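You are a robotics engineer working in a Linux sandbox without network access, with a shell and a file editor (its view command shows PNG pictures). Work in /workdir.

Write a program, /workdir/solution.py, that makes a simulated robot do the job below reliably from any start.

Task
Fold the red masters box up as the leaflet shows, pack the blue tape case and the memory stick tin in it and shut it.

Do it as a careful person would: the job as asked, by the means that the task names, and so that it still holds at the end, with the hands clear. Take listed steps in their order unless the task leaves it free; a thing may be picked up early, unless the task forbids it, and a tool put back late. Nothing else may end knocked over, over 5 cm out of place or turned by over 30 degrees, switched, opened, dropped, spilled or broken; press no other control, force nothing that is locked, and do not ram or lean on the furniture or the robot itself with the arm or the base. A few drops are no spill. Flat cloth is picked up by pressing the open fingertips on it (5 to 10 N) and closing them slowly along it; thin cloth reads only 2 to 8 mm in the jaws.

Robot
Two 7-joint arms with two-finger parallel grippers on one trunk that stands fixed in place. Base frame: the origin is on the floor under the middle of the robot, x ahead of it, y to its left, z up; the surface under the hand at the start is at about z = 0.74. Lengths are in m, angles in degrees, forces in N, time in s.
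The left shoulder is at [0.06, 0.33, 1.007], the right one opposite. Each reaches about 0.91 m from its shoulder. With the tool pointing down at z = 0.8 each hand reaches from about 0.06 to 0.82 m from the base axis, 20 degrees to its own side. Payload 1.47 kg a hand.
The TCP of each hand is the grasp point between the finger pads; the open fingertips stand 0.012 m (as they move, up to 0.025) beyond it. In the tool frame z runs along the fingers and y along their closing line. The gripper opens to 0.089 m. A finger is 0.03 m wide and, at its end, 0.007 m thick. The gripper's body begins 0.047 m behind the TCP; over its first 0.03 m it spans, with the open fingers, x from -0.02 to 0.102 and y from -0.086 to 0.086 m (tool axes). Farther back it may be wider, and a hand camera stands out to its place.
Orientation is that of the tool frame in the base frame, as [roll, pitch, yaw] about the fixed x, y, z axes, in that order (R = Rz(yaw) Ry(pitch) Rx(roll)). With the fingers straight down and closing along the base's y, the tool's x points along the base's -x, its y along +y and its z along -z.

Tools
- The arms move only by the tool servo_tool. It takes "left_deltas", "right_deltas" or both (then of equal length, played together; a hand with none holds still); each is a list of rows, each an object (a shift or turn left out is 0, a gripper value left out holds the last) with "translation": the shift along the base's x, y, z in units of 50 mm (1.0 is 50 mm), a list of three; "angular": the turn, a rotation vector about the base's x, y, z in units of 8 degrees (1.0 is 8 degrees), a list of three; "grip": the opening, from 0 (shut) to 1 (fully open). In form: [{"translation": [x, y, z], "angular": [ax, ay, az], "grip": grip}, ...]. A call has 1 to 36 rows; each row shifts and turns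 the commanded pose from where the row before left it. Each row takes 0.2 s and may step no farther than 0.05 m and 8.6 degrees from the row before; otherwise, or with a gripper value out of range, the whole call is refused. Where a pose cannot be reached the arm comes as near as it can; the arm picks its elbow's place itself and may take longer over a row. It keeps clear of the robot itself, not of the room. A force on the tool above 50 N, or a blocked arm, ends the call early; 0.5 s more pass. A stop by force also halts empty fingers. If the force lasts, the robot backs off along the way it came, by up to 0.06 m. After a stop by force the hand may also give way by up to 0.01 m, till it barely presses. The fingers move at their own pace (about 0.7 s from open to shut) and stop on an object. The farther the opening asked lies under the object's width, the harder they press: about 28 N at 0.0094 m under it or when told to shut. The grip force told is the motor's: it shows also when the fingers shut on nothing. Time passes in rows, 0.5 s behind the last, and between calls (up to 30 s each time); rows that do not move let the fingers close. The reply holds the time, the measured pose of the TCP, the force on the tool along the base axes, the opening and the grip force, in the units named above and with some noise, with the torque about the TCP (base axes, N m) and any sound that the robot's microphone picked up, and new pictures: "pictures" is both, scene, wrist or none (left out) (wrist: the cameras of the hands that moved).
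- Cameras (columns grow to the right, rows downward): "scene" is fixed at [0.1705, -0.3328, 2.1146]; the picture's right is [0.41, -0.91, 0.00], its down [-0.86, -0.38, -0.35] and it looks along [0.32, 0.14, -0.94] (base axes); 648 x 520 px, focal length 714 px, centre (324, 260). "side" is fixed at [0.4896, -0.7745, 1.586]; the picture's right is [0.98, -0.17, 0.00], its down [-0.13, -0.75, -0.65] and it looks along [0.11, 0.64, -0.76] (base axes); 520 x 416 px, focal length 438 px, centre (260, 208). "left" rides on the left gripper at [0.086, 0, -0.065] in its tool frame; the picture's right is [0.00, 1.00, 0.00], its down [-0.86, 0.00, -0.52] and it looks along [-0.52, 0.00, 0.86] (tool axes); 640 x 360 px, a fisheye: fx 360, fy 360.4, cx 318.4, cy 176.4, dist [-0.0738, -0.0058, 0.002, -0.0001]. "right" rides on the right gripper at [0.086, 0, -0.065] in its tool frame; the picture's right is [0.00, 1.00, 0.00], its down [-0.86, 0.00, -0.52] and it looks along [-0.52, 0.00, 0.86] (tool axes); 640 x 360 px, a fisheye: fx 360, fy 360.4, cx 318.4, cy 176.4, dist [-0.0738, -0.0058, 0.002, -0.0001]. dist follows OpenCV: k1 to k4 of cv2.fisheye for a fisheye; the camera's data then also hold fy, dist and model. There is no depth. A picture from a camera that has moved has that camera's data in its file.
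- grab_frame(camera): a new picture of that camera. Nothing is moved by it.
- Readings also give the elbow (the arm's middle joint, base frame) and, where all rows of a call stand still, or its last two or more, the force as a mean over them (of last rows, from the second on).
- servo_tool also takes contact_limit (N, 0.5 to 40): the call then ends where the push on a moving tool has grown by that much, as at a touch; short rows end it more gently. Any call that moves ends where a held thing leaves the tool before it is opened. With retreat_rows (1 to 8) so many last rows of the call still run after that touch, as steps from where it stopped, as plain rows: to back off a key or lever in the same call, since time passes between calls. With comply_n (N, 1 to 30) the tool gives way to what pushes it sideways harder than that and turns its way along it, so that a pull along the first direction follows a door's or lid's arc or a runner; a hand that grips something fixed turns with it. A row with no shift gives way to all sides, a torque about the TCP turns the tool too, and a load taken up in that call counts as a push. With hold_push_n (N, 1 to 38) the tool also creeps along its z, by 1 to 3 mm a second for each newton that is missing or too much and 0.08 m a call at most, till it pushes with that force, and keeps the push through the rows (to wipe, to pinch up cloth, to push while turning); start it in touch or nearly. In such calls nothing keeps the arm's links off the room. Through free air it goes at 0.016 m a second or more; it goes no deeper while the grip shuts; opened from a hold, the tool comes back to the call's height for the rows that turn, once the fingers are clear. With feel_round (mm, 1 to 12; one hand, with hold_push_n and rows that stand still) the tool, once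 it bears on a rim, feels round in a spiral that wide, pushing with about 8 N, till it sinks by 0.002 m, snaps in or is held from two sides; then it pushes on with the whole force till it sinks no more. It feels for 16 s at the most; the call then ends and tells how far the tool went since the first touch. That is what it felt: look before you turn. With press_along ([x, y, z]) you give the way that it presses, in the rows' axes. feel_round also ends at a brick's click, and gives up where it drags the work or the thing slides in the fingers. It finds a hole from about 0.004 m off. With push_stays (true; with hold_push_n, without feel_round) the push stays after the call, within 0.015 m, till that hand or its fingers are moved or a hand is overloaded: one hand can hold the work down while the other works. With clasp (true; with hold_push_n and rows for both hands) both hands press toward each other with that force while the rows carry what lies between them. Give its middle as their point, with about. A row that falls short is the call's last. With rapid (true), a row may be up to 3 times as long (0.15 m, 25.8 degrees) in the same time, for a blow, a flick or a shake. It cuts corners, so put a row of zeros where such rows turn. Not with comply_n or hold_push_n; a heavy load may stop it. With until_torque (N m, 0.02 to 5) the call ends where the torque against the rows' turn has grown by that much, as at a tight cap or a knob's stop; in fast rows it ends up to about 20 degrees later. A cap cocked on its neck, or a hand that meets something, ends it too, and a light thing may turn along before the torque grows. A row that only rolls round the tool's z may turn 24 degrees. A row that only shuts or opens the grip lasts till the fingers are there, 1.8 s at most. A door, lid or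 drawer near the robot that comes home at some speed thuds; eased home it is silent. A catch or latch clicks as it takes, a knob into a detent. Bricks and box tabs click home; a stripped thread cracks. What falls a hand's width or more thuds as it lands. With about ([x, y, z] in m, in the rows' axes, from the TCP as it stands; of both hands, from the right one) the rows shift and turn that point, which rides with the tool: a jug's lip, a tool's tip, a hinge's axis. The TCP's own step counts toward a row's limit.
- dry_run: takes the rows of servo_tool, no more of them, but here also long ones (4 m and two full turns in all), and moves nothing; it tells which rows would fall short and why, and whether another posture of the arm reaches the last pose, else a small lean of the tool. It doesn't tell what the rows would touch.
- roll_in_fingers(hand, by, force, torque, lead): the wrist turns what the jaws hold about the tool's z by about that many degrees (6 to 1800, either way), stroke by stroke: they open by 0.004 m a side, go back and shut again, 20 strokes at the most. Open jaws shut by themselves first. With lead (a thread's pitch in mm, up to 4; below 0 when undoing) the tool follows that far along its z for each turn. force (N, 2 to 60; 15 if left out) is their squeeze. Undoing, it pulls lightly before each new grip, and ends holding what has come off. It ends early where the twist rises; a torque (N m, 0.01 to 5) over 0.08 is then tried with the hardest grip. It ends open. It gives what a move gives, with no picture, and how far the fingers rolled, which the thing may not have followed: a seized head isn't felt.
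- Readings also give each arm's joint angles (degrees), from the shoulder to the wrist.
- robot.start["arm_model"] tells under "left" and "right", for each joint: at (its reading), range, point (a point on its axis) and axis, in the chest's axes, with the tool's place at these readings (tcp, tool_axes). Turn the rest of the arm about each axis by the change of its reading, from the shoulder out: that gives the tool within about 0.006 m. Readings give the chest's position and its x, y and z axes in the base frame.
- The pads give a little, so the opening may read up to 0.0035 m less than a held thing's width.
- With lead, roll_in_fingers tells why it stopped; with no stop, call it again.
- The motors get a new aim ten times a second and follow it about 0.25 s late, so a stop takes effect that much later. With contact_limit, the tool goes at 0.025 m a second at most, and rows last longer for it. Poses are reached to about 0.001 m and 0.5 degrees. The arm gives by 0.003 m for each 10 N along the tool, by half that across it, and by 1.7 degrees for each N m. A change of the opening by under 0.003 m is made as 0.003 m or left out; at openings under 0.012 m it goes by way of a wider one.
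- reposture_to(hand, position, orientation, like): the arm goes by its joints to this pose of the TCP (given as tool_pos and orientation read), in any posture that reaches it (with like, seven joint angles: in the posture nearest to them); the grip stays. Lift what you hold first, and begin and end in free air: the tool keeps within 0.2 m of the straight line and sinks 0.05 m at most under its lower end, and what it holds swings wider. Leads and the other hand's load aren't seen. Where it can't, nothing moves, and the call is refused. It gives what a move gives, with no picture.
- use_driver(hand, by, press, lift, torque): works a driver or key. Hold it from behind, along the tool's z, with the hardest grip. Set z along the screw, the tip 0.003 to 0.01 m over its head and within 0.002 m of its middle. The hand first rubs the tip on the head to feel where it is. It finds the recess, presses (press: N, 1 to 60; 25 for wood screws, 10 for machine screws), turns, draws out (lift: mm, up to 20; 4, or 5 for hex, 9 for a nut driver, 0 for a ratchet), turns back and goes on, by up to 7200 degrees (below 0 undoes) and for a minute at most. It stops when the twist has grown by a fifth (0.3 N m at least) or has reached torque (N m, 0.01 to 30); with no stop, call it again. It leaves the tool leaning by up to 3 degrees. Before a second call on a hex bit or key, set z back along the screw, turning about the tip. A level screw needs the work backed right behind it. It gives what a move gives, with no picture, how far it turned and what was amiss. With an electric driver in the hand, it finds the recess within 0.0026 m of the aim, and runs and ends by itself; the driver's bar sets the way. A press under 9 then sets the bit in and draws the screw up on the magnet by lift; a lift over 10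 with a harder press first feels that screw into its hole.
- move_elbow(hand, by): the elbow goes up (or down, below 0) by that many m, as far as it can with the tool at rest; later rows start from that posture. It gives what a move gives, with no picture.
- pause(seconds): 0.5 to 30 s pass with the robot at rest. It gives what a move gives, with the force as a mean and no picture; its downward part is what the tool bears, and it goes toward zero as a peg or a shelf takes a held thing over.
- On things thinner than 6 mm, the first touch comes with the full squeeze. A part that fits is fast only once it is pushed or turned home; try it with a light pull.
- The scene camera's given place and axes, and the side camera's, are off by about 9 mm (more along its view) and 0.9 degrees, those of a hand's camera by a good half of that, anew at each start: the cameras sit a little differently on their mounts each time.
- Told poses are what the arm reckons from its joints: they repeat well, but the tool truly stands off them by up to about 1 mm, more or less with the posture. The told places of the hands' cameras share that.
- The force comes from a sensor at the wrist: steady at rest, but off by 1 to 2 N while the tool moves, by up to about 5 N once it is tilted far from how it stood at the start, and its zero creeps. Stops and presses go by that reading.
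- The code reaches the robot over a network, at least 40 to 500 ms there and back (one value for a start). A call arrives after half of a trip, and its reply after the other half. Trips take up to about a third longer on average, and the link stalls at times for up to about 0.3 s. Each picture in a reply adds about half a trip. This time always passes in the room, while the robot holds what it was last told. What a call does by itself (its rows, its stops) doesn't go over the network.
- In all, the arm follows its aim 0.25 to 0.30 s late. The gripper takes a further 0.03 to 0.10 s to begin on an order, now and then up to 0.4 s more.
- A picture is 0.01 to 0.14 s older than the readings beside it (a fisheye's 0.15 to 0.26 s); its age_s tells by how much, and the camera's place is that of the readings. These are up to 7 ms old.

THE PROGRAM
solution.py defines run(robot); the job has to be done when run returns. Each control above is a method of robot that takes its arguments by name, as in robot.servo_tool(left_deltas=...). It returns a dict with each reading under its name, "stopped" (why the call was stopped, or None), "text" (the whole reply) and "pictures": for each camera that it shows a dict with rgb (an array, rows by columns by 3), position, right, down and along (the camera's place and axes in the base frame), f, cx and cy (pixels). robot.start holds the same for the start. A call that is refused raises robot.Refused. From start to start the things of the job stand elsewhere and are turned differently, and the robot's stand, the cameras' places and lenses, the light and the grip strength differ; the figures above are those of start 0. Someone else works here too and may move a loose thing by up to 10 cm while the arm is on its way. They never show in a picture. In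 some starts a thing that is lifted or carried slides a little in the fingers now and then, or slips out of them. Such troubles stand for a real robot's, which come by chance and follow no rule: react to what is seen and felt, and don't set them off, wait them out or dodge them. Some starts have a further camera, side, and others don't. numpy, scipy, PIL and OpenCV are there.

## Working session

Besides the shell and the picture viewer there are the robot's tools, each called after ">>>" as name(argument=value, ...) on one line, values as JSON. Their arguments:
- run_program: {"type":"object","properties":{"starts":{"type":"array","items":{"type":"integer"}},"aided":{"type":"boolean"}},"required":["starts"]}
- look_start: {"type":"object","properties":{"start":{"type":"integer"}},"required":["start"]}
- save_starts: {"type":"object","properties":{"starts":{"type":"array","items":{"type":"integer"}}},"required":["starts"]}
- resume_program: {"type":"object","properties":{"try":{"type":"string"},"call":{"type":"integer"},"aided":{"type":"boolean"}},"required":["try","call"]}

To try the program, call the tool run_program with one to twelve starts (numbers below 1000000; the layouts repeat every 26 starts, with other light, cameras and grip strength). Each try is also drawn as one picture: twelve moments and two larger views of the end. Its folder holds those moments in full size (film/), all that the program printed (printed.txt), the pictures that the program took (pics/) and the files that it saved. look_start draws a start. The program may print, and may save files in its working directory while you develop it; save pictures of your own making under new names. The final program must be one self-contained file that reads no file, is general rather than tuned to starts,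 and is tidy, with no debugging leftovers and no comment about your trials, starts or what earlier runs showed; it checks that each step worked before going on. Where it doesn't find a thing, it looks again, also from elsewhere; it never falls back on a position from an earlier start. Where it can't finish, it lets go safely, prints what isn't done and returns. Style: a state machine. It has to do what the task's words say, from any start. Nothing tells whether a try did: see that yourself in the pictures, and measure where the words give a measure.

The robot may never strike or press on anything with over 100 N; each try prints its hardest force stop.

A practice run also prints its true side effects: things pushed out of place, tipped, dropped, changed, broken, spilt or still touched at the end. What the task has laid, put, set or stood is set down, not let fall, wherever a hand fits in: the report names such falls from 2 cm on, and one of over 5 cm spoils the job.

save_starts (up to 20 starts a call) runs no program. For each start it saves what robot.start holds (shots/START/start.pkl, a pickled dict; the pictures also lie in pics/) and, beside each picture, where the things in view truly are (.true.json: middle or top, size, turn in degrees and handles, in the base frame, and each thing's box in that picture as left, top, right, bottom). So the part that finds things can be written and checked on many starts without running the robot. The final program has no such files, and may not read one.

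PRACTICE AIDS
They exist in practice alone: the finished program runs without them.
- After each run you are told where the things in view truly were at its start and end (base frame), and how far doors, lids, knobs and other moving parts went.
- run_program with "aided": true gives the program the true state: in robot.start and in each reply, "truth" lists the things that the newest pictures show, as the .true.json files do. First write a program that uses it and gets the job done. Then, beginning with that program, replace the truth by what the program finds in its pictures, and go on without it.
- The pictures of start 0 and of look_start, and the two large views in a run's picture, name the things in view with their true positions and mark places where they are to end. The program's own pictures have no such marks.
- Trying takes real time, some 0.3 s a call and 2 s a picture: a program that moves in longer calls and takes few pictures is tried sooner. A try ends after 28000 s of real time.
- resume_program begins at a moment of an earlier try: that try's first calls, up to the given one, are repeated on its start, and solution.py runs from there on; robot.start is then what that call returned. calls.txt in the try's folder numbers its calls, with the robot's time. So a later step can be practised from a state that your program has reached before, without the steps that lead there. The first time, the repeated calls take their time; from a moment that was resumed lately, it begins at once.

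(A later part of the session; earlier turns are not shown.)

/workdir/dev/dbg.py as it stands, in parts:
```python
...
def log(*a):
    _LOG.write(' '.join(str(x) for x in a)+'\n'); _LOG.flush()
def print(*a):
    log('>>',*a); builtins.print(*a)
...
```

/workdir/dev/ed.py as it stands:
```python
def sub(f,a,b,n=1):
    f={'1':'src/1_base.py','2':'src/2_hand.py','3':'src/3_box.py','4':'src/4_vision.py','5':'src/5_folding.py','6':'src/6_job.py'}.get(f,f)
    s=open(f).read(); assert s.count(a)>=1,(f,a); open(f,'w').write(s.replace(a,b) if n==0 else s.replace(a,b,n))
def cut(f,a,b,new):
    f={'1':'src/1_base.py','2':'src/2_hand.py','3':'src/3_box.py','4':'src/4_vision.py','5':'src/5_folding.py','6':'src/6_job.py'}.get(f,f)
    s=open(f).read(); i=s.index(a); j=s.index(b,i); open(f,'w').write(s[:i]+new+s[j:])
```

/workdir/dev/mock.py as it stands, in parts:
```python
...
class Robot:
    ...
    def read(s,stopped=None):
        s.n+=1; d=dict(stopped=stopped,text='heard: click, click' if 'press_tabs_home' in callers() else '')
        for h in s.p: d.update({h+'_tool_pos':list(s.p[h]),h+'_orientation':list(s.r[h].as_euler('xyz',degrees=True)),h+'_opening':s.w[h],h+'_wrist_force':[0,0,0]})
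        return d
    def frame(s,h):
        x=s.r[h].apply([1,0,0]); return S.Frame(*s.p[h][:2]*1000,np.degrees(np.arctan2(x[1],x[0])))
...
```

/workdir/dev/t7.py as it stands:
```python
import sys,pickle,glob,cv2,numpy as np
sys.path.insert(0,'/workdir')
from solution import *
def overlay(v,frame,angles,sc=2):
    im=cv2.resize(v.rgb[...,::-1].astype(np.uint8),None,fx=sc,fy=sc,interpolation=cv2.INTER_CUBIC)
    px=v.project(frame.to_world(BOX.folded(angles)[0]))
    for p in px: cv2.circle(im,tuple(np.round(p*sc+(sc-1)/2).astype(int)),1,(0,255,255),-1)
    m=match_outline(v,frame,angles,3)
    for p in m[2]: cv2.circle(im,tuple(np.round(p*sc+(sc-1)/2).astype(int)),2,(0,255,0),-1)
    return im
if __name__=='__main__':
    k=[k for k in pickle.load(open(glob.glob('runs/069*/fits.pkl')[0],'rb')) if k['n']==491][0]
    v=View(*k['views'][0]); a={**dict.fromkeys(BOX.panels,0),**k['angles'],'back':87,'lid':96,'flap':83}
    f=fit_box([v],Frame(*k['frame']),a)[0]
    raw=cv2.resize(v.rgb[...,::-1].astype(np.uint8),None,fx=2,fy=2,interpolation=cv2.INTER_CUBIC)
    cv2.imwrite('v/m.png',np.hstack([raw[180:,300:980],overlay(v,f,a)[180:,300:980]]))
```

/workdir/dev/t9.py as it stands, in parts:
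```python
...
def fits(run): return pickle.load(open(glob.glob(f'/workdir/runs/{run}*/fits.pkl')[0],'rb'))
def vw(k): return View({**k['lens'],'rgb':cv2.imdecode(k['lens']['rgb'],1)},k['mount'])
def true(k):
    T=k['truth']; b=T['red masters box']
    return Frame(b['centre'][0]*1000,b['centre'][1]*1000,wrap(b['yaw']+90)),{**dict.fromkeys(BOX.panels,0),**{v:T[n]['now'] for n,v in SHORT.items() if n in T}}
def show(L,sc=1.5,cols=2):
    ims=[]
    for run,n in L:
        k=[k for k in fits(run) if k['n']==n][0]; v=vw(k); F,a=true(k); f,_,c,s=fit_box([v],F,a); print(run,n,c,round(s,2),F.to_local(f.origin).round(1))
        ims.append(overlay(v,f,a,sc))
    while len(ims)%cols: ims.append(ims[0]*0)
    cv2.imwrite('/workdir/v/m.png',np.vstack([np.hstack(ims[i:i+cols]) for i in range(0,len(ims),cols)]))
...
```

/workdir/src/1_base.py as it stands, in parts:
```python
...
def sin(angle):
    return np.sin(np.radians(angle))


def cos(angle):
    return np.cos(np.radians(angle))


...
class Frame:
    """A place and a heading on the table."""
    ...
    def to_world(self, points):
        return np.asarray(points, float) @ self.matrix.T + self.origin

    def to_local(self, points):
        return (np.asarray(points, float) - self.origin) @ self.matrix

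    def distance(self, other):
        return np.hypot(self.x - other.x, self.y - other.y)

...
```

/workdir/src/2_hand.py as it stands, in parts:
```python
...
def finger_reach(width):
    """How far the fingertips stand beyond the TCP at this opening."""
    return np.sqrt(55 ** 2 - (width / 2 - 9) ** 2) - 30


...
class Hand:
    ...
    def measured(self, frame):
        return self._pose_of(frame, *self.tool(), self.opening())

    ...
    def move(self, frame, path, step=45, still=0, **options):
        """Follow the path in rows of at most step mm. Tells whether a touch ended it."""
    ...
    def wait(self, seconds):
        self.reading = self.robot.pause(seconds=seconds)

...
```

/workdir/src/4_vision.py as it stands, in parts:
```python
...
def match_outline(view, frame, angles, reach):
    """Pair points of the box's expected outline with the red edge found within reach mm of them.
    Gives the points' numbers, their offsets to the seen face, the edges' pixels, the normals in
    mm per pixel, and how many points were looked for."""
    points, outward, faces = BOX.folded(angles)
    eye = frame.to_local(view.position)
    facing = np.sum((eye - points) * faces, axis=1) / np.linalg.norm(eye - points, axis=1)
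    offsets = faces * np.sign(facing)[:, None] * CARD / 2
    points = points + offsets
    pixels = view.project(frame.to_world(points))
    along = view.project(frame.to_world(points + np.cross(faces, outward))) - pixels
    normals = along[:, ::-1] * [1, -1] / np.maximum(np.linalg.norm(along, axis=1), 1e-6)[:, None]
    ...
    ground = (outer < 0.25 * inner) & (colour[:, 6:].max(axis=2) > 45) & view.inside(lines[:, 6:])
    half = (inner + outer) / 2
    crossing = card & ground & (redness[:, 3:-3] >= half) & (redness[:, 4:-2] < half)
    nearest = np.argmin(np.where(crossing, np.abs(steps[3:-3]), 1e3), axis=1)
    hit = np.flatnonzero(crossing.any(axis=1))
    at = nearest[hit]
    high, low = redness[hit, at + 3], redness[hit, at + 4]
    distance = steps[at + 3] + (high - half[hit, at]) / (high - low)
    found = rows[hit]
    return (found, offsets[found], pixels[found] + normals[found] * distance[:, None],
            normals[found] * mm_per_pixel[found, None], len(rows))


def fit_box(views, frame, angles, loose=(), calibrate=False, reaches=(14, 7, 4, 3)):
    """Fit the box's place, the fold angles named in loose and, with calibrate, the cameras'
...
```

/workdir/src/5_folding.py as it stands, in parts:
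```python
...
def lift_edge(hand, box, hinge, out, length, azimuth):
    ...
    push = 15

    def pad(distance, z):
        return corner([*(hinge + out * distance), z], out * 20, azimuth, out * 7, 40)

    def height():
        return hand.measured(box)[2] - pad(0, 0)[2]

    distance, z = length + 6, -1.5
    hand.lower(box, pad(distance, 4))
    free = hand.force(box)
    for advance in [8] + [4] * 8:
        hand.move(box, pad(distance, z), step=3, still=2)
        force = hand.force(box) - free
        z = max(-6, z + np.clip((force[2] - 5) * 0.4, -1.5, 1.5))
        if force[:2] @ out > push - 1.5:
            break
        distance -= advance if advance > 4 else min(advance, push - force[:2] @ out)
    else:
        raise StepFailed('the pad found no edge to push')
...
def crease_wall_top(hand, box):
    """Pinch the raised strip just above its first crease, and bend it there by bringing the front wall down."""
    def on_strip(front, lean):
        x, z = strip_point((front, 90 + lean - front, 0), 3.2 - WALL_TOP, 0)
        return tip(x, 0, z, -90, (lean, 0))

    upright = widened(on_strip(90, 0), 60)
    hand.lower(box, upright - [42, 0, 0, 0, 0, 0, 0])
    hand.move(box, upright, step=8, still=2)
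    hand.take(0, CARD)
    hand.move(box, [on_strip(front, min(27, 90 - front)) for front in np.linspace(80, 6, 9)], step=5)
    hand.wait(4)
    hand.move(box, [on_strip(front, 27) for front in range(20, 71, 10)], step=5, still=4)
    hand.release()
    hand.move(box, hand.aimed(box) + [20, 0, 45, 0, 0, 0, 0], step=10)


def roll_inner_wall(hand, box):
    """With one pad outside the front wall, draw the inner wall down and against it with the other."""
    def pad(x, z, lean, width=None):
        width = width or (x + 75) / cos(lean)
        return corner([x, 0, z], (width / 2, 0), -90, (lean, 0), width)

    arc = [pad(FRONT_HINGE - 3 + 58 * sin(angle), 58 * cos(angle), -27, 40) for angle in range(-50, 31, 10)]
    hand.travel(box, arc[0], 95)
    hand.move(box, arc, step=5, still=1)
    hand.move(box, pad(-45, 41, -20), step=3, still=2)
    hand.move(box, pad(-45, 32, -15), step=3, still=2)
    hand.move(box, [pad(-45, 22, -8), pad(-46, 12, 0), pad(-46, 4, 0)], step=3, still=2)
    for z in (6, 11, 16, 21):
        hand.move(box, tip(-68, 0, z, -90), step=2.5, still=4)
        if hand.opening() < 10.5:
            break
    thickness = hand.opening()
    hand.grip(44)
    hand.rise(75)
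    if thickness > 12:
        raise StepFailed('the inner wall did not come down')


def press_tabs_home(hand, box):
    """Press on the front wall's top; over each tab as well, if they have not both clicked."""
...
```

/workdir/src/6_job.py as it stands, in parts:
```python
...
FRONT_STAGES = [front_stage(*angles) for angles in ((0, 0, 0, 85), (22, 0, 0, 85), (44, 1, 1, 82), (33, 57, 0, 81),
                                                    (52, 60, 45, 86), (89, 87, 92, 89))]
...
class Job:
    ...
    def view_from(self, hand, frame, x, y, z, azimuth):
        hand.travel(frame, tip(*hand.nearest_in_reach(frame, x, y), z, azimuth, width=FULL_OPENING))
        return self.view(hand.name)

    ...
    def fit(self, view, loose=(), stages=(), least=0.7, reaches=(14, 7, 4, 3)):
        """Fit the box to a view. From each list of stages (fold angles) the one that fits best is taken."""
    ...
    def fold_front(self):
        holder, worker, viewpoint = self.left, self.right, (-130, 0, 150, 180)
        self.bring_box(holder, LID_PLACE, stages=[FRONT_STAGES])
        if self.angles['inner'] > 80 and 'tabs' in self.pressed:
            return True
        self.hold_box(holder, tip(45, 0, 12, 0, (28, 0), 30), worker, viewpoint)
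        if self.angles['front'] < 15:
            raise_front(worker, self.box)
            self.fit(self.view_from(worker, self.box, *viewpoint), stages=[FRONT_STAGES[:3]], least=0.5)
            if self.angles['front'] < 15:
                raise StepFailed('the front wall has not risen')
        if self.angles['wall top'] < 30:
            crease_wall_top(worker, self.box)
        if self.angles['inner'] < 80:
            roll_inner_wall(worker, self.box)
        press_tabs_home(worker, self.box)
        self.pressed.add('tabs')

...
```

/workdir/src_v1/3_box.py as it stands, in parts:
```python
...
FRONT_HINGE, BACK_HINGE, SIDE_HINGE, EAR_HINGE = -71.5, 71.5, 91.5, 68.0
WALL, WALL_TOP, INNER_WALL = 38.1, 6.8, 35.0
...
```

```bash
cd /workdir; for s in 6 11; do echo == $s; sed -n '/^\[fold_front\]/,/fold_front2/p' runs/079_start$s/log.txt | cut -c1-150; grep "roll_inner" runs/079_start$s/trace.txt | head -12 | sed 's/L\[.*R\[/R[/; s/J.*//'; done; echo == 5; sed -n '/^\[fold_front\]/,/fold_back/p' runs/079_start5/log.txt | cut -c1-150;  grep "roll_inner" runs/079_start5/trace.txt | head -12 | sed 's/L\[.*R\[/R[/; s/J.*//'
```

```text
== 6
[fold_front] call 210 t=583
  fit measure 215 err [-0.2  1.4] 0.3 93/92/69/77/76/59 FW~0 WT~0 IW~0 LS~85 RS~85 | 
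  fit measure 222 err [-0.8 -0.6] 0.1 91/91/71/78/75/55 FW~0 WT~0 IW~0 LS~85 RS~85 | 
  fit hold_bo 227 err [0.2 2.5] 0.2 98 | 
  after raise_front 238 LS=81 RS=82 FW=45 WT=1 IW=1
  fit fold_fr 240 err [2.6 2.1] -0.0 42/45/93 FW~44 WT~1 IW~1 LS~82 RS~82 | 
  after crease_wall_top 250 LS=79 RS=80 FW=33 WT=58
>> fold_front: the inner wall did not come down
[fold_front1] call 267 t=757
  fit measure 269 err [0.7 0.2] -0.3 87/86/71/74/93/59 FW~52 WT~60 IW~45 LS~86 RS~86 | LS=84 RS=87 LF=82 RF=84 FW=51 IW=33
  fit hold_bo 274 err [-0.6  3.3] 0.7 69 | 
>> fold_front: the inner wall did not come down
[fold_front2] call 292 t=830
251 714 servo R fold_front/roll_inner R[ 508.7 -174.1   48.4] F[-0.3 -0.  -0.2] w38.7 
252 721 servo R fold_front/roll_inner R[ 508.4 -101.    63.5] F[-0.3 -3.1  2.1] w39.3 
253 723 servo R fold_front/roll_inner R[508.8 -94.4  61.9] F[-2.4 -3.9  6.8] w32.0 
254 725 servo R fold_front/roll_inner R[508.9 -92.5  60.9] F[-6.5 -5.9 16.5] w32.0 
255 729 servo R fold_front/roll_inner R[509.5 -87.5  35. ] F[-2.4 -5.4 12.3] w37.2 
256 731 servo R fold_front/roll_inner R[509.6 -88.6  36. ] F[1.1 3.5 7.4] w35.9 
257 733 servo R fold_front/roll_inner R[509.5 -91.9  42.1] F[-0.7 -0.7 10.2] w27.6 
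258 736 servo R fold_front/roll_inner R[509.3 -95.1  44.6] F[-0.3 -4.9  8.3] w17.7 
259 738 servo R fold_front/roll_inner R[509.1 -95.2  44.7] F[ 3.  -3.  -0.8] w17.7 
260 740 servo R roll_inner_w/grip R[508.8 -94.7  45.4] F[-0.5 -0.   1.6] w44.7 
261 742 servo R roll_inner_w/rise R[508.1 -94.3  98.9] F[-0.3 -0.5  0.3] w44.5 
275 785 servo R fold_front/roll_inner R[ 507.7 -177.8   49.5] F[-0.5 -0.  -0.2] w39.5 
== 11
[fold_front] call 217 t=586
  fit measure 222 err [-2.7  1.2] 0.2 98/92/70/77/76/59 FW~0 WT~0 IW~0 LS~85 RS~85 | 
  fit measure 229 err [0.2 1.3] -0.1 95/90/68/65/76/58 FW~0 WT~0 IW~0 LS~85 RS~85 | 
  fit hold_bo 234 err [0.8 1. ] -0.0 97 | 
  after raise_front 245 LS=82 RS=81 FW=45 WT=1 IW=1
  fit fold_fr 247 err [ 4.6 -0. ] 0.7 41/41/91 FW~44 WT~1 IW~1 LS~82 RS~82 | 
  after crease_wall_top 257 LS=80 RS=80 FW=34 WT=58
   STOP 262 stopped in row 11 (right hand): the force on the tool passed its limit at 50 N (the readings are from after the stop); the commanded pose 
>> fold_front: the right arm stopped in row 11 (right hand): the force on the tool passed its limit at 50 N (the readings are from after the stop); th
[fold_front1] call 267 t=743
  fit measure 269 err [0.6 1.2] -0.2 87/85/65/75/98/61 FW~52 WT~60 IW~45 LS~86 RS~86 | LS=86 RS=85 LF=84 RF=83 FW=51 IW=36
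  fit hold_bo 274 err [ 1.3 -0.1] -0.2 97 | 
>> fold_front: the inner wall did not come down
[fold_front2] call 293 t=814
258 716 servo R fold_front/roll_inner R[ 508.9 -171.9   48.3] F[ 0.4 -0.1 -0.6] w38.9 
259 722 servo R fold_front/roll_inner R[510.  -99.   63.9] F[ 0.2 -3.   1.4] w39.2 
260 724 servo R fold_front/roll_inner R[509.8 -92.8  62.2] F[-1.7 -5.1  6.9] w32.8 
261 726 servo R fold_front/roll_inner R[509.8 -90.6  61.4] F[-7.7 -6.4 18. ] w32.4 
262 729 servo R fold_front/roll_inner R[510.8 -84.2  55.1] F[ 0.8 -2.9  0.3] w28.8 
275 770 servo R fold_front/roll_inner R[ 510.5 -174.8   49.7] F[ 0.2 -0.1 -0.4] w39.6 
276 776 servo R fold_front/roll_inner R[ 512.3 -100.7   65.1] F[-0.2 -2.8  3.2] w40.9 
277 778 servo R fold_front/roll_inner R[512.3 -97.3  61.7] F[-1.4 -6.1  6.1] w34.4 
278 780 servo R fold_front/roll_inner R[512.7 -97.1  58. ] F[ -5.4 -10.5  12.1] w35.3 
279 784 servo R fold_front/roll_inner R[512.3 -80.2  36.3] F[ 0.5 -0.1  7.8] w32.8 
280 786 servo R fold_front/roll_inner R[512.4 -81.2  32.6] F[0.2 9.  8.4] w33.1 
281 788 servo R fold_front/roll_inner R[511.6 -83.   32.9] F[ 0.9 16.   4.7] w33.1 
== 5
[fold_front] call 210 t=544
  fit measure 215 err [-0.2 -0.2] 0.0 94/90/69/78/75/57 FW~0 WT~0 IW~0 LS~85 RS~85 | 
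  fit measure 222 err [ 0.  -0.1] -0.2 92/91/71/79/74/58 FW~0 WT~0 IW~0 LS~85 RS~85 | 
  fit hold_bo 227 err [-0.1 -1.1] -0.3 96 | 
  after raise_front 238 LS=84 RS=81 FW=44 WT=1 IW=2
  fit fold_fr 240 err [ 0.4 -1.4] -0.7 36/37/92 FW~44 WT~1 IW~1 LS~82 RS~82 | 
  after crease_wall_top 250 LS=82 RS=79 FW=33 WT=57
  after roll_inner_wall 261 LS=90 RS=88 LF=90 RF=90 FW=89 WT=80 IW=99
   ! 263 heard: click, click
  after press_tabs_home 265 WT=90 IW=89
[fold_front1] call 265 t=696
  fit measure 272 err [ 0.  -0.4] 0.0 71/71/65/72/63/98 FW~89 WT~87 IW~92 LS~89 RS~89 | 
[fold_back_wall] call 272 t=712
251 669 servo R fold_front/roll_inner R[ 511.8 -177.5   48. ] F[ 0.7  0.  -0.7] w38.8 
252 675 servo R fold_front/roll_inner R[ 511.9 -103.4   63.2] F[ 0.4 -1.8  2.4] w39.2 
253 677 servo R fold_front/roll_inner R[511.9 -97.2  62.2] F[-1.8 -2.4  6.9] w32.1 
254 679 servo R fold_front/roll_inner R[512.2 -93.7  57.1] F[-2.1 -0.4  8.8] w31.6 
255 680 servo R fold_front/roll_inner R[512.5 -93.6  55.6] F[-2.8 -0.2  8. ] w31.6 
256 683 servo R fold_front/roll_inner R[513.9 -88.2  33.9] F[ 2.4  0.6 -0.3] w30.0 
257 684 servo R fold_front/roll_inner R[512.9 -88.7  29.9] F[1.7 2.2 3.4] w29.3 
258 686 servo R fold_front/roll_inner R[512.6 -98.6  29.3] F[ 1.8  1.3 -0. ] w9.2 
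259 688 servo R roll_inner_w/grip R[512.9 -98.1  29.9] F[ 0.5 -0.1 -0.2] w44.4 
260 690 servo R roll_inner_w/rise R[512.6 -98.3  98.3] F[ 0.4 -0.2  0.1] w44.4 
```

```bash
cd /workdir; sed -n '/^\[fold_back_wall\]/,/flap2/p' runs/079_start8/log.txt | cut -c1-170; echo; sed -n '/^\[clear_tape_away\]/,/clear_tin/p' runs/079_start7/log.txt | cut -c1-120; grep -E "^(2[6-9]|3[0-6]) " runs/079_start7/trace.txt | sed 's/R\[.*//'; sed -n '/^\[fold_wings_and_flap\]/,/flap2/p' runs/079_start9/log.txt | cut -c1-130 | grep -B12 -A3 "^>>"
```

```text
[fold_back_wall] call 270 t=715
  fit measure 274 err [-0.3  2.1] -0.8 74/73 BW~0 | 
[fold_back_wall1] call 280 t=746
  fit measure 282 err [-0.4  4.1] 0.2 66/66 BW~0 | BW=20
  fit find_box 285 err [ 8.3 21.3] -1.2 92 0.31 | 
  fit measure 287 err [-1.7  2.3] -0.9 88/88 BW~20 | 
[fold_wings_and_flap] call 287 t=759
  fit measure 289 err [-1.7  2.3] -0.9 66/60/54/53/66/57/54/54/66/66/66/66 BW~20 LW~0 RW~0 FL~0 | 
  fit find_box 292 err [-0.2 21.4] 1.6 134 0.45 | 
  fit measure 294 err [-0.2 21.4] 1.6 60/57/50/44/61/56/51/52/61/60/60/60 BW~20 LW~0 RW~0 FL~0 | 
>> fold_wings_and_flap: the box does not look as expected
[fold_wings_and_flap1] call 296 t=777
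  fit measure 298 err [-0.2 21.4] 1.6 17/20/31/11/52/47/46/46/53/53/53/52 BW~20 LW~0 RW~0 FL~0 | 
  fit find_box 301 err [-0.1 21.4] 1.6 133 0.45 | 
  fit measure 303 err [-0.1 21.4] 1.6 62/58/47/30/62/56/52/52/62/62/62/62 BW~20 LW~0 RW~0 FL~0 | 
>> fold_wings_and_flap: the box does not look as expected
[fold_wings_and_flap2] call 305 t=795

[clear_tape_away] call 22 t=62
  item tape case 25 557,183,90 true [555. 181.   8.] -90 tilt 0
   STOP 32 stopped in row 12 (left hand): the force on the tool passed its limit at 50 N (the readings are from after th
>> clear_tape_away: the left arm stopped in row 12 (left hand): the force on the tool passed its limit at 50 N (the read
[clear_tape_away1] call 36 t=90
  item tape case 38 529,404,12 true [527. 404.   8.] -168 tilt 0
[clear_tape_away2] call 47 t=110
  item tape case 49 522,440,-1 true [520. 441.   8.] -180 tilt 0
[clear_tin_away] call 49 t=115
26 72 servo L put_aside/pick L[556.5 183.6  68.9] F[ 0.1 -0.2 -0.5] w84.4 
28 74 servo L pick/lower L[557.9 178.4  68.2] F[-0.2 -0.2 -0.1] w84.4 
29 77 servo L pick/lower L[556.6 178.1  24.7] F[ 0.2 -0.3 -0.2] w84.4 
30 78 servo L take/grip L[556.6 178.1  24.8] F[ 0.2 -0.2 -0. ] w57.2 
31 79 servo L put_aside/carry L[556.2 178.2  36.4] F[ 0.1  0.  -0.8] w57.2 
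32 82 servo L put_aside/carry L[525.3 406.7  38.1] F[ 0.4 -0.2  0.2] w57.2 
33 84 servo L let_go/set_down L[524.9 406.2  39.2] F[-0.4  0.   1.2] w50.0 
34 85 servo L release/grip L[524.9 406.2  39.2] F[-0.1 -0.2  0.2] w64.0 
35 87 servo L park/rise L[524.6 405.8 210. ] F[-0.2 -0.1  0.3] w64.0 
36 90 servo L let_go/park L[299.9 449.8 244. ] F[-0.3 -0.1 -0.1] w0.0 
     lift_e 310 aim [190.   69.   28.6] at [192.1  73.6  28.6] w42.1 F [ 4.3 10.2  7.8]  LW=59
     lift_e 311 aim [190.  106.6  47.4] at [188.1 106.1  47.7] w40.0 F [-0.  -0.4  0.4]  LW=27
  after overfold 318 LW=89
     lift_e 323 aim [ 190.  -102.6    0.9] at [ 190.5 -104.6    3.8] w40.3 F [ 0.1 -0.7  4.7]  
     lift_e 324 aim [190.  -94.6   0.6] at [190.4 -99.2   5.3] w40.8 F [-0.  -3.5  5.7]  
     lift_e 325 aim [190.  -90.6   0.6] at [190.1 -94.2   5.3] w40.3 F [ 0.2 -3.   5.5]  
     lift_e 326 aim [190.  -86.6   0.5] at [190.  -90.3   5.5] w40.3 F [ 0.1 -3.1  5.6]  
     lift_e 327 aim [190.  -82.6   0.5] at [190.2 -87.1   5.3] w40.3 F [-0.1 -3.2  5.7]  
     lift_e 328 aim [190.  -78.6   0.6] at [190.5 -82.6   5.2] w40.3 F [-0.3 -3.   5.3]  
     lift_e 329 aim [190.  -74.6   0.4] at [190.3 -79.9   5.2] w40.8 F [ 0.1 -3.5  6.2]  
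     lift_e 330 aim [190.  -70.6   0.7] at [190.4 -74.8   5.2] w40.3 F [-0.  -3.1  5.7]  
     lift_e 331 aim [190.  -66.6   0.7] at [190.1 -69.6   5.2] w40.3 F [ 0.2 -2.4  5.8]  
>> fold_wings_and_flap: the pad found no edge to push
[fold_wings_and_flap1] call 336 t=862
  fit measure 338 err [ 0.1 -0.4] -0.3 84/85/86/96/97/91/84/84/97/97/97/97 BW~19 LW~85 RW~0 FL~0 | 
  fit fold_wi 340 err [-0.7 -2.2] -0.1 74/74/99/98/98/99/96/96/98/99/89/73 BW~20 LW~89 RW~2 FL~2 | 
```

```bash
cd /workdir; cat > dev/le.py <<'E'
import sys,glob,re
for d in sorted(glob.glob(f'/workdir/runs/{sys.argv[1]}*')):
    seq=[]
    for l in list(open(d+'/log.txt'))+['']:
        if l.startswith('     lift_e'):
            v=[float(x) for x in re.findall(r'-?\d+\.?\d*',l.split('aim')[1].split(']  ')[0])]; seq.append(v)
        elif seq:
            k=1 if abs(seq[0][1])>50 else 0; s=1 if seq[0][k]>0 else -1
            print(d[-7:],('side' if seq[0][0]<50 else 'wing' if k else 'flap'),' '.join(f"{v[3+k]*s:.0f}/{v[5]:.1f}/{v[7+k]*s:.0f},{v[9]:.0f}" for v in seq[:7])); seq=[]
E
python3 dev/le.py 079 | grep -E "start(5|7|9)"
```

```text
_start5 side 117/3.1/-0,4 111/3.1/2,4 109/3.1/4,6 108/3.0/8,2 108/3.0/12,3 107/2.9/15,5 106/8.3/16,0
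_start5 side 116/2.9/1,4 109/2.7/4,6 108/2.7/7,5 108/2.7/12,8 107/2.7/14,6 106/6.1/14,-1 103/11.8/15,-1
_start5 wing 103/3.5/1,5 96/3.2/4,5 96/3.0/10,8 94/3.0/14,9 91/6.1/10,-1 88/9.2/13,-2 86/15.1/14,0
_start5 wing 104/3.0/0,4 102/4.1/12,-0 101/4.6/15,0 100/6.8/17,-0 100/11.4/15,-1 98/16.5/13,0 94/21.7/12,2
_start5 flap 260/3.1/0,6 256/3.0/6,4 255/3.2/10,6 255/3.0/14,4 254/5.8/17,-0 253/11.0/15,-1 252/16.1/14,1
_start7 side 116/2.0/0,3 110/1.8/2,4 108/1.7/4,5 107/1.8/8,3 106/1.6/11,6 106/1.4/15,5 105/4.8/16,-0
_start7 side 115/2.8/-0,3 110/3.0/3,5 107/3.1/6,6 106/3.0/10,5 106/2.5/14,6 105/6.4/14,-1 103/12.2/15,-1
_start7 wing 103/3.6/1,5 97/3.5/6,8 96/3.6/10,8 94/2.9/13,7 93/3.2/16,8 91/6.7/11,-1 89/9.5/14,-1
_start7 wing 104/3.5/-1,4 101/3.9/10,1 100/3.9/14,1 100/7.2/17,0 99/9.5/15,-1 97/16.1/13,0 94/21.1/11,2
_start7 flap 260/3.3/1,6 255/3.3/6,6 255/3.3/10,7 254/3.4/15,5 253/6.5/16,-0 252/11.0/16,-0 250/17.8/13,1
_start9 side 115/3.0/1,5 110/3.0/4,5 109/2.9/9,6 108/2.8/13,8 108/2.7/14,7 108/5.8/15,-0 106/12.1/16,-1
_start9 side 116/3.2/-0,3 110/3.1/3,6 108/3.2/6,6 108/3.0/11,8 107/2.7/14,5 104/6.8/12,-0 102/11.4/16,-1
_start9 wing 101/3.0/0,6 96/2.7/5,9 95/2.7/9,6 94/2.6/13,8 92/2.6/14,8 91/6.0/10,-1 87/8.3/15,-1
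_start9 wing 105/3.8/1,5 99/5.3/4,6 94/5.3/3,6 90/5.5/3,6 87/5.3/3,6 83/5.2/3,5 80/5.2/4,6
_start9 wing 104/2.7/-0,4 96/3.1/2,4 96/3.0/8,2 95/2.7/14,1 95/2.7/16,1 94/5.7/17,0 94/8.8/16,-0
_start9 flap 260/2.9/0,5 254/3.2/3,5 253/3.0/7,6 252/2.7/12,5 252/2.7/15,7 252/6.1/16,0 251/9.9/16,-0
```

```bash
cd /workdir; ./B; cat > /tmp/a.py <<'E'
import sys; sys.path.insert(0,'/workdir/dev')
from t9 import *
for s in (5,6,7,8,9,11):
    K=fits(f'079_start{s}')
    i=[i for i,k in enumerate(K) if k['who'][0]=='fold_front'][0]
    F0,_=true(K[i-1]); F,a=true(K[i]); k=K[i]; v=vw(k)
    f,an,c,sh=fit_box([v],Frame(*k['frame']),{**k['angles'],**FRONT_STAGES[2]},['front'])
    print(s,'true shift',F0.to_local(F.origin)[:2].round(1),'hold err',F.to_local(Frame(*k['frame']).origin)[:2].round(1),'loose err',F.to_local(f.origin)[:2].round(1),round(an['front'],1),a['front'],round(sh,2))
show([('079_start8',274),('079_start8',289)],1.25)
E
python3 /tmp/a.py; grep "survey" runs/079_start8/log.txt; python3 -c "
S=eval(open('runs/079_start8/saved.txt').read()); print(S['fold_front']['mounts'])"
```

```text
5 true shift [ 2. -1.] hold err [-2.1 -0.1] loose err [ 0.4 -1.4] 44.0 43.8 0.92
6 true shift [1. 0.] hold err [-0.8  2.5] loose err [0.4 2.1] 45.5 45.1 0.95
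7 true shift [1. 0.] hold err [-2.  -0.9] loose err [ 0.2 -1.4] 43.9 43.7 0.95
8 true shift [ 2. -1.] hold err [-2.2  2.3] loose err [0.7 0.3] 43.6 43.5 0.88
9 true shift [2. 0.] hold err [-2.  -0.1] loose err [ 0.9 -0.2] 44.1 43.7 0.93
11 true shift [-0.  1.] hold err [0.8 0. ] loose err [ 2.2 -0. ] 45.6 45.2 0.95
079_start8 274 233 0.77 [-0.2  2.1  0. ]
079_start8 289 172 0.7 [-1.2  2.2  0. ]
[survey] call 0 t=0
  fit survey 22 err [-1.1  1.4] 0.1 882 0.55 | 
  fit survey 22 err [-2.1  0.2] -0.6 1484 0.92 | 
{'left': [2.5760354486544066, 2.316029053245799, 2.8015328261950336, -0.10211230666726494, -0.638914663512348, 0.5424243087822277], 'right': [5.1262959723758605, -4.226163704761225, -3.7713300784901205, -0.4815832469662734, -0.37744447933746694, 0.6332289522680964], 'scene': [0.0, 0.0, 0.0, 0.0, 0.0, 0.0], 'side': [0.0, 0.0, 0.0, 0.0, 0.0, 0.0]}
```

View /workdir/v/m.png

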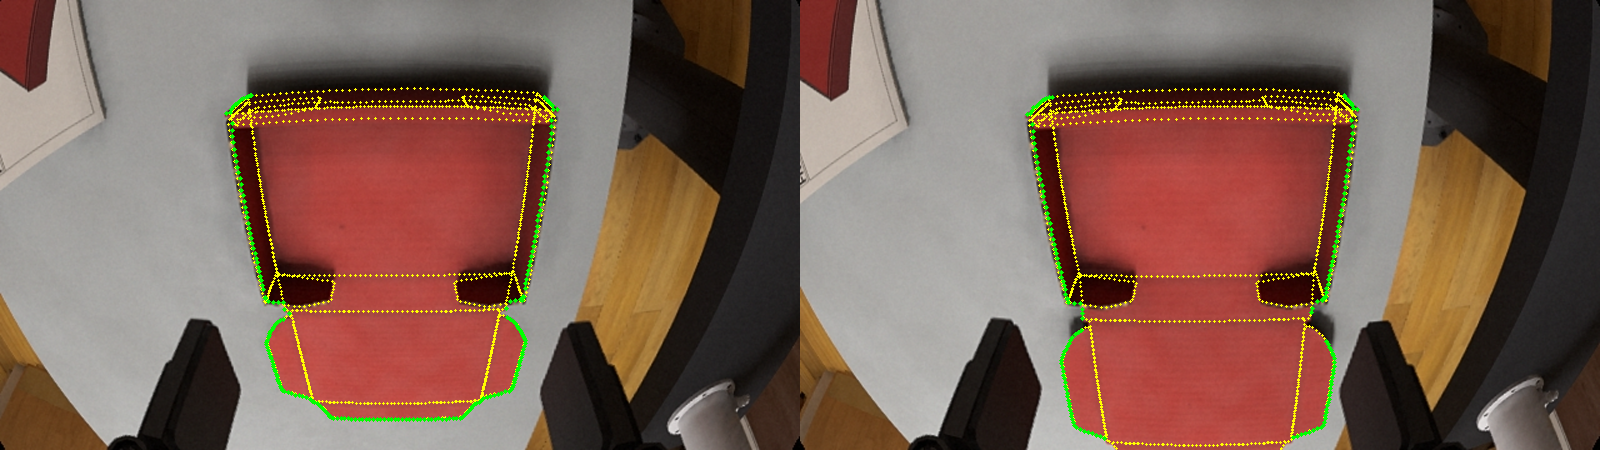

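```bash
cd /workdir; python3 - <<'E'
import sys; sys.path.insert(0,'dev')
from ed import *
sub('4',"""    found = rows[hit]
    return (found, offsets[found], pixels[found] + normals[found] * distance[:, None],
            normals[found] * mm_per_pixel[found, None], len(rows))""","""    found = rows[hit]
    lit = colour[:, span - 3:span + 4].max(axis=2).min(axis=1) > 50
    return (found, offsets[found], pixels[found] + normals[found] * distance[:, None],
            normals[found] * mm_per_pixel[found, None], int(np.sum(lit | crossing.any(axis=1))))""")
sub('4',"and how many points were looked for.","and how many points were looked for where there is light enough to tell.")
E
./B; cat > /tmp/a.py <<'E'
import sys,re; sys.path.insert(0,'/workdir/dev')
from t9 import *
for s in (5,6,7,8,9,11):
    K=fits(f'079_start{s}')
    i=[i for i,k in enumerate(K) if k['who'][0]=='fold_front'][0]; F,a=true(K[i])
    l=[l for l in open(f'runs/079_start{s}/trace.txt') if 'pause' in l and 'crease_wal' in l][0]
    p=np.array([float(x) for x in re.search(r' R\[(.*?)\]',l).group(1).split()]); q=F.to_local(p)-(finger_reach(3.3)+3.2)*np.array([sin(27),0,cos(27)])
    sh=[]
    for k in K:
        if k['who'][0] in('measure_box',) and k['angles']['inner']>80:
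            Ft,at=true(k); sh.append(round(fit_box([vw(k)],Ft,at)[3]*100))
    print(s,'touch vs truth',round(q[0]+np.sqrt(WALL**2-(q[2]-1.5)**2)-FRONT_HINGE,1),'FW',round(np.degrees(np.arcsin((q[2]-1.5)/WALL))),re.search(r' R\[.*?\] (F\[.*?\])',l).group(1),sh)
E
python3 /tmp/a.py
```

```text
5 touch vs truth -1.3 FW 8 F[-2.1 -2.7  7.5] [98, 98, 98, 97, 97, 96, 97, 95, 95, 78]
6 touch vs truth -1.0 FW 8 F[-1.6 -5.8  5.2] []
7 touch vs truth -1.1 FW 10 F[-1.8 -2.2  5.9] [98, 98, 98, 97, 96, 97, 96, 96, 96, 77]
8 touch vs truth -0.4 FW 10 F[-1.  -1.4  4.8] [97, 96, 96, 97, 96, 95, 97, 95, 96]
9 touch vs truth -1.1 FW 10 F[-0.8 -3.3  5.3] [96, 96, 97, 98, 98, 97, 96, 97, 97, 97, 77]
11 touch vs truth 0.7 FW 8 F[-2.6 -5.5  7.4] []
```

```bash
cd /workdir; python3 - <<'E'
import sys; sys.path.insert(0,'dev')
from ed import *
sub('5','''"""Pinch the raised strip just above its first crease, and bend it there by bringing the front wall down."""''',
'''"""Pinch the raised strip just above its first crease, and bend it there by bringing the front wall down.
    Gives the box's frame as the fingers felt it."""''')
sub('5',"""    hand.wait(4)
    hand.move(box, [on_strip""","""    hand.wait(4)
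    x, _, z = hand.measured(box)[:3] - 3.2 * np.array([sin(27), 0, cos(27)])
    shift = np.clip(x + np.sqrt(max(0, WALL ** 2 - (z - 1.5) ** 2)) - FRONT_HINGE, -4, 4)
    hand.move(box, [on_strip""")
sub('5',"""[20, 0, 45, 0, 0, 0, 0], step=10)
""","""[20, 0, 45, 0, 0, 0, 0], step=10)
    return Frame(*box.to_world([shift, 0, 0])[:2], box.yaw)
""")
sub('6',"            crease_wall_top(worker, self.box)","            self.box = crease_wall_top(worker, self.box)")
sub('6',"self.fit(self.view_from(worker, self.box, *viewpoint), stages=[FRONT_STAGES[:3]], least=0.5)","self.fit(self.view_from(worker, self.box, *viewpoint), ['front'], [FRONT_STAGES[:3]], 0.5)")
sub('5',"distance, z = length + 6, -1.5","distance, z = length + 12, -1.5")
sub('5',"[8] + [4] * 8","[9] + [4] * 9")
E
cat > dev/x2.py <<'E'
PEEK={'roll_inner_wall','press_tabs_home'}; OFF=-3
def exp(job):
    F=SPY.frame(); box=Frame(*F.to_world([0.7+OFF,0,0])[:2],F.yaw)
    roll_inner_wall(job.right,box); press_tabs_home(job.right,box)
E
./X 079_start11 fold_front 257 dev/x2.py
```

```text
(no output)
```

>>> resume_program(try="079_start11", call=257, aided=true)

```text
start 11: the program ran to its end; ended at 748 s after 20 calls; force stops 0; side effects: mb box is still touched; picture: runs/080_start11/film.png
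truly, at the start (base frame, m): red masters box middle [0.513, 0.043, 0.741], turned -83.0 degrees; blue tape case middle [0.49, 0.216, 0.748], turned -89.0 degrees; red masters box inside top [0.515, 0.043, 0.743], turned -83.0 degrees; memory stick tin middle [0.422, -0.181, 0.748], turned 2.0 degrees; red masters box left side middle [0.5, 0.153, 0.741], turned to 0.0 degrees (shut 90.0, open 0.0); red masters box left front ear middle [0.409, 0.142, 0.741], turned to 0.0 degrees (shut 90.0, open 0.0); red masters box left back ear middle [0.59, 0.163, 0.741], turned to 0.0 degrees (shut 90.0, open 0.0); red masters box right front ear middle [0.435, -0.077, 0.741], turned to 0.0 degrees (shut 90.0, open 0.0); red masters box right side middle [0.526, -0.067, 0.741], turned to 0.0 degrees (shut 90.0, open 0.0); red masters box left lid wing middle [0.679, 0.164, 0.741], turned to 0.0 degrees (shut 90.0, open 0.0); red masters box front wall middle [0.423, 0.032, 0.741], turned to -0.0 degrees (shut 90.0, open 0.0); red masters box wall top middle [0.401, 0.03, 0.741], turned to 0.0 degrees (shut 90.0, open 0.0); red masters box inner wall middle [0.379, 0.027, 0.741], turned to 0.0 degrees (shut 90.0, open 0.0); red masters box back wall middle [0.604, 0.054, 0.741], turned to 0.0 degrees (shut 90.0, open 0.0); red masters box right back ear middle [0.616, -0.056, 0.741], turned to 0.0 degrees (shut 90.0, open 0.0); red masters box lid middle [0.688, 0.064, 0.741], turned to 0.0 degrees (shut 90.0, open 0.0)
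truly, at the end (base frame, m): red masters box middle [0.51, -0.029, 0.741], turned -1.0 degrees; blue tape case middle [0.523, 0.439, 0.748], turned 180.0 degrees; red masters box inside top [0.511, -0.028, 0.743], turned -1.0 degrees; memory stick tin middle [0.499, -0.326, 0.748], turned -90.0 degrees; red masters box back wall middle [0.512, 0.061, 0.742], turned to 0.0 degrees (shut 90.0, open 0.0); red masters box wall top middle [0.51, -0.098, 0.78], turned to 86.4 degrees (shut 90.0, open 0.0); red masters box left back ear middle [0.441, 0.043, 0.761], turned to 81.5 degrees (shut 90.0, open 0.0); red masters box inner wall middle [0.51, -0.094, 0.761], turned to 92.5 degrees (shut 90.0, open 0.0); red masters box front wall middle [0.51, -0.101, 0.761], turned to 89.2 degrees (shut 90.0, open 0.0); red masters box right back ear middle [0.582, 0.041, 0.761], turned to 81.5 degrees (shut 90.0, open 0.0); red masters box right front ear middle [0.578, -0.099, 0.761], turned to 89.5 degrees (shut 90.0, open 0.0); red masters box left front ear middle [0.441, -0.097, 0.761], turned to 89.5 degrees (shut 90.0, open 0.0); red masters box left side middle [0.419, -0.028, 0.761], turned to 88.7 degrees (shut 90.0, open 0.0); red masters box right side middle [0.602, -0.03, 0.761], turned to 88.7 degrees (shut 90.0, open 0.0); red masters box lid middle [0.513, 0.147, 0.742], turned to -0.0 degrees (shut 90.0, open 0.0); red masters box left lid wing middle [0.412, 0.151, 0.742], turned to 0.0 degrees (shut 90.0, open 0.0)
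truly, parts that move: red masters box left side turns from 90 (shut) to 0 (open) degrees: 0 at the start, 0 to 145.9 on the way, 88.7 at the end; red masters box left front ear turns from 90 (shut) to 0 (open) degrees: 0 at the start, -27.9 to 139.8 on the way, 89.5 at the end; red masters box left back ear turns from 90 (shut) to 0 (open) degrees: 0 at the start, -27.9 to 146.1 on the way, 81.5 at the end; red masters box right front ear turns from 90 (shut) to 0 (open) degrees: 0 at the start, -24 to 140.9 on the way, 89.5 at the end; red masters box right side turns from 90 (shut) to 0 (open) degrees: 0 at the start, 0 to 144.4 on the way, 88.7 at the end; red masters box left lid wing turns from 90 (shut) to 0 (open) degrees: 0 at the start, 0 to 0 on the way, 0 at the end; red masters box front wall turns from 90 (shut) to 0 (open) degrees: -0 at the start, -0 to 91.2 on the way, 89.2 at the end; red masters box wall top turns from 90 (shut) to 0 (open) degrees: 0 at the start, 0 to 102.4 on the way, 86.4 at the end
```

```bash
cd /workdir; ./L 170
```

```text
/workdir/runs/080_start11
LS=80 RS=80 LF=78 RF=79 LB=82 RB=82 FW=34 WT=58 IW=1
     roll_i 261 aim [-63.3   0.   41.1] at [-61.6  -0.5  41.9] w39.2 F [-1.6  0.9  2.2]  LF=98 RF=98 FW=79 WT=79 IW=4
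     roll_i 263 aim [-60.    0.   35.5] at [-57.8  -1.2  40. ] w32.8 F [-0.8  2.7  7.3]  LS=83 RS=83 LF=106 RF=106 FW=84 WT=81 IW=8
     roll_i 266 aim [-60.   0.  28.] at [-57.6  -2.   31.4] w32.0 F [ 1.3 -0.3  5.8]  LS=90 RS=91 LF=89 RF=94 WT=96 IW=11
     roll_i 268 aim [-60.5   0.    4. ] at [-57.6  -0.9   4.7] w30.1 F [ 2.9 -0.7  1.5]  RF=89 FW=88 WT=98 IW=52
     roll_i 270 aim [-68.   0.   6.] at [-65.8  -0.6   4.8] w9.5 F [ 3.6 -1.1  0.7]  LS=89 RS=88 FW=90 WT=72 IW=108
   ! 274 heard: click, click
     press_ 275 aim [-66.   0.  20.] at [-65.2  -0.4  41.7] w0.0 F [-0.5  0.4  1.4] touch WT=86 IW=92
END LS=89 RS=89 LF=90 RF=90 LB=82 RB=82 FW=89 WT=86 IW=92 BW=0 LID=-0 LW=0
calls 277 t 747.1
```

```bash
cd /workdir; python3 - <<'E'
import sys; sys.path.insert(0,'dev')
from ed import *
sub('5',"(x + 75) / cos(lean)","(x + 78) / cos(lean)")
sub('5',"pad(FRONT_HINGE - 3 + 58","pad(FRONT_HINGE - 6 + 58")
sub('5',"""    hand.move(box, pad(-45, 41, -20), step=3, still=2)
    hand.move(box, pad(-45, 32, -15), step=3, still=2)
    hand.move(box, [pad(-45, 22, -8), pad(-46, 12, 0), pad(-46, 4, 0)], step=3, still=2)
""","""    hand.move(box, pad(-48, 41, -20), step=3, still=2)
    hand.move(box, pad(-48, 32, -15), step=3, still=2)
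    hand.move(box, [pad(-48, 22, -8), pad(-48, 12, 0), pad(-48, 4, 0)], step=3, still=2)
""")
E
sed -i 's/OFF=-3/OFF=-4/' dev/x2.py; ./X 079_start11 fold_front 257 dev/x2.py
```

```text
(no output)
```

>>> resume_program(try="079_start11", call=257, aided=true)

```text
start 11: the program ran to its end; ended at 748 s after 20 calls; force stops 0; side effects: mb box is still touched; picture: runs/081_start11/film.png
truly, at the start (base frame, m): red masters box middle [0.513, 0.043, 0.741], turned -83.0 degrees; blue tape case middle [0.49, 0.216, 0.748], turned -89.0 degrees; red masters box inside top [0.515, 0.043, 0.743], turned -83.0 degrees; memory stick tin middle [0.422, -0.181, 0.748], turned 2.0 degrees; red masters box left side middle [0.5, 0.153, 0.741], turned to 0.0 degrees (shut 90.0, open 0.0); red masters box left front ear middle [0.409, 0.142, 0.741], turned to 0.0 degrees (shut 90.0, open 0.0); red masters box left back ear middle [0.59, 0.163, 0.741], turned to 0.0 degrees (shut 90.0, open 0.0); red masters box right front ear middle [0.435, -0.077, 0.741], turned to 0.0 degrees (shut 90.0, open 0.0); red masters box right side middle [0.526, -0.067, 0.741], turned to 0.0 degrees (shut 90.0, open 0.0); red masters box left lid wing middle [0.679, 0.164, 0.741], turned to 0.0 degrees (shut 90.0, open 0.0); red masters box front wall middle [0.423, 0.032, 0.741], turned to -0.0 degrees (shut 90.0, open 0.0); red masters box wall top middle [0.401, 0.03, 0.741], turned to 0.0 degrees (shut 90.0, open 0.0); red masters box inner wall middle [0.379, 0.027, 0.741], turned to 0.0 degrees (shut 90.0, open 0.0); red masters box back wall middle [0.604, 0.054, 0.741], turned to 0.0 degrees (shut 90.0, open 0.0); red masters box right back ear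 middle [0.616, -0.056, 0.741], turned to 0.0 degrees (shut 90.0, open 0.0); red masters box lid middle [0.688, 0.064, 0.741], turned to 0.0 degrees (shut 90.0, open 0.0)
truly, at the end (base frame, m): red masters box middle [0.511, -0.029, 0.741], turned -1.0 degrees; blue tape case middle [0.523, 0.439, 0.748], turned 180.0 degrees; red masters box inside top [0.511, -0.028, 0.743], turned -1.0 degrees; memory stick tin middle [0.499, -0.326, 0.748], turned -90.0 degrees; red masters box back wall middle [0.512, 0.061, 0.742], turned to 0.0 degrees (shut 90.0, open 0.0); red masters box wall top middle [0.51, -0.098, 0.78], turned to 84.2 degrees (shut 90.0, open 0.0); red masters box left back ear middle [0.441, 0.043, 0.761], turned to 81.5 degrees (shut 90.0, open 0.0); red masters box inner wall middle [0.51, -0.094, 0.762], turned to 94.7 degrees (shut 90.0, open 0.0); red masters box front wall middle [0.51, -0.101, 0.761], turned to 89.2 degrees (shut 90.0, open 0.0); red masters box right back ear middle [0.582, 0.041, 0.761], turned to 81.5 degrees (shut 90.0, open 0.0); red masters box right front ear middle [0.578, -0.099, 0.761], turned to 89.5 degrees (shut 90.0, open 0.0); red masters box left front ear middle [0.441, -0.097, 0.761], turned to 89.5 degrees (shut 90.0, open 0.0); red masters box left side middle [0.419, -0.028, 0.761], turned to 88.6 degrees (shut 90.0, open 0.0); red masters box right side middle [0.603, -0.03, 0.761], turned to 88.5 degrees (shut 90.0, open 0.0); red masters box lid middle [0.513, 0.147, 0.742], turned to -0.0 degrees (shut 90.0, open 0.0); red masters box left lid wing middle [0.412, 0.151, 0.742], turned to 0.0 degrees (shut 90.0, open 0.0)
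truly, parts that move: red masters box left side turns from 90 (shut) to 0 (open) degrees: 0 at the start, 0 to 90.8 on the way, 88.6 at the end; red masters box left front ear turns from 90 (shut) to 0 (open) degrees: 0 at the start, 0 to 101.2 on the way, 89.5 at the end; red masters box left back ear turns from 90 (shut) to 0 (open) degrees: 0 at the start, 0 to 81.6 on the way, 81.5 at the end; red masters box right front ear turns from 90 (shut) to 0 (open) degrees: 0 at the start, 0 to 101.4 on the way, 89.5 at the end; red masters box right side turns from 90 (shut) to 0 (open) degrees: 0 at the start, 0 to 90.9 on the way, 88.5 at the end; red masters box left lid wing turns from 90 (shut) to 0 (open) degrees: 0 at the start, 0 to 0 on the way, 0 at the end; red masters box front wall turns from 90 (shut) to 0 (open) degrees: -0 at the start, -0 to 89.9 on the way, 89.2 at the end; red masters box wall top turns from 90 (shut) to 0 (open) degrees: 0 at the start, 0 to 95.8 on the way, 84.2 at the end
```

```bash
cd /workdir; ./L 170; sed -i 's/OFF=-4/OFF=0/' dev/x2.py; ./X 079_start11 fold_front 274 dev/x2.py
```

```text
/workdir/runs/081_start11
LS=80 RS=80 LF=78 RF=79 LB=82 RB=82 FW=34 WT=58 IW=1
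     roll_i 261 aim [-66.3   0.   41.1] at [-64.7  -0.1  42. ] w39.2 F [-2.   0.8  2.6]  LF=95 RF=95 FW=78 WT=78 IW=4
     roll_i 263 aim [-63.    0.   35.5] at [-59.4  -0.2  40.1] w32.0 F [0.2 2.3 7.1]  LS=84 RS=84 LF=101 RF=101 FW=81 WT=83 IW=8
     roll_i 265 aim [-63.   0.  28.] at [-59.6  -0.5  33.8] w32.0 F [-0.8  2.6  9.3]  LS=91 RS=91 LF=98 RF=99 WT=96 IW=10
     roll_i 268 aim [-63.   0.   4.] at [-61.2  -0.    6.2] w29.5 F [2.6 0.1 3.6]  LS=89 RS=89 LF=89 RF=89 FW=88 WT=94 IW=64
     roll_i 270 aim [-68.   0.   6.] at [-64.7  -0.3   6.9] w9.2 F [5.3 0.7 2.5]  RS=88 FW=90 WT=72 IW=109
   ! 274 heard: click, click
     press_ 275 aim [-66.   0.  20.] at [-65.4  -0.5  41.9] w0.0 F [-0.4  1.   2.6] touch WT=84 IW=95
END LS=89 RS=88 LF=90 RF=90 LB=82 RB=82 FW=89 WT=84 IW=95 BW=0 LID=-0 LW=0
calls 277 t 747.1
```

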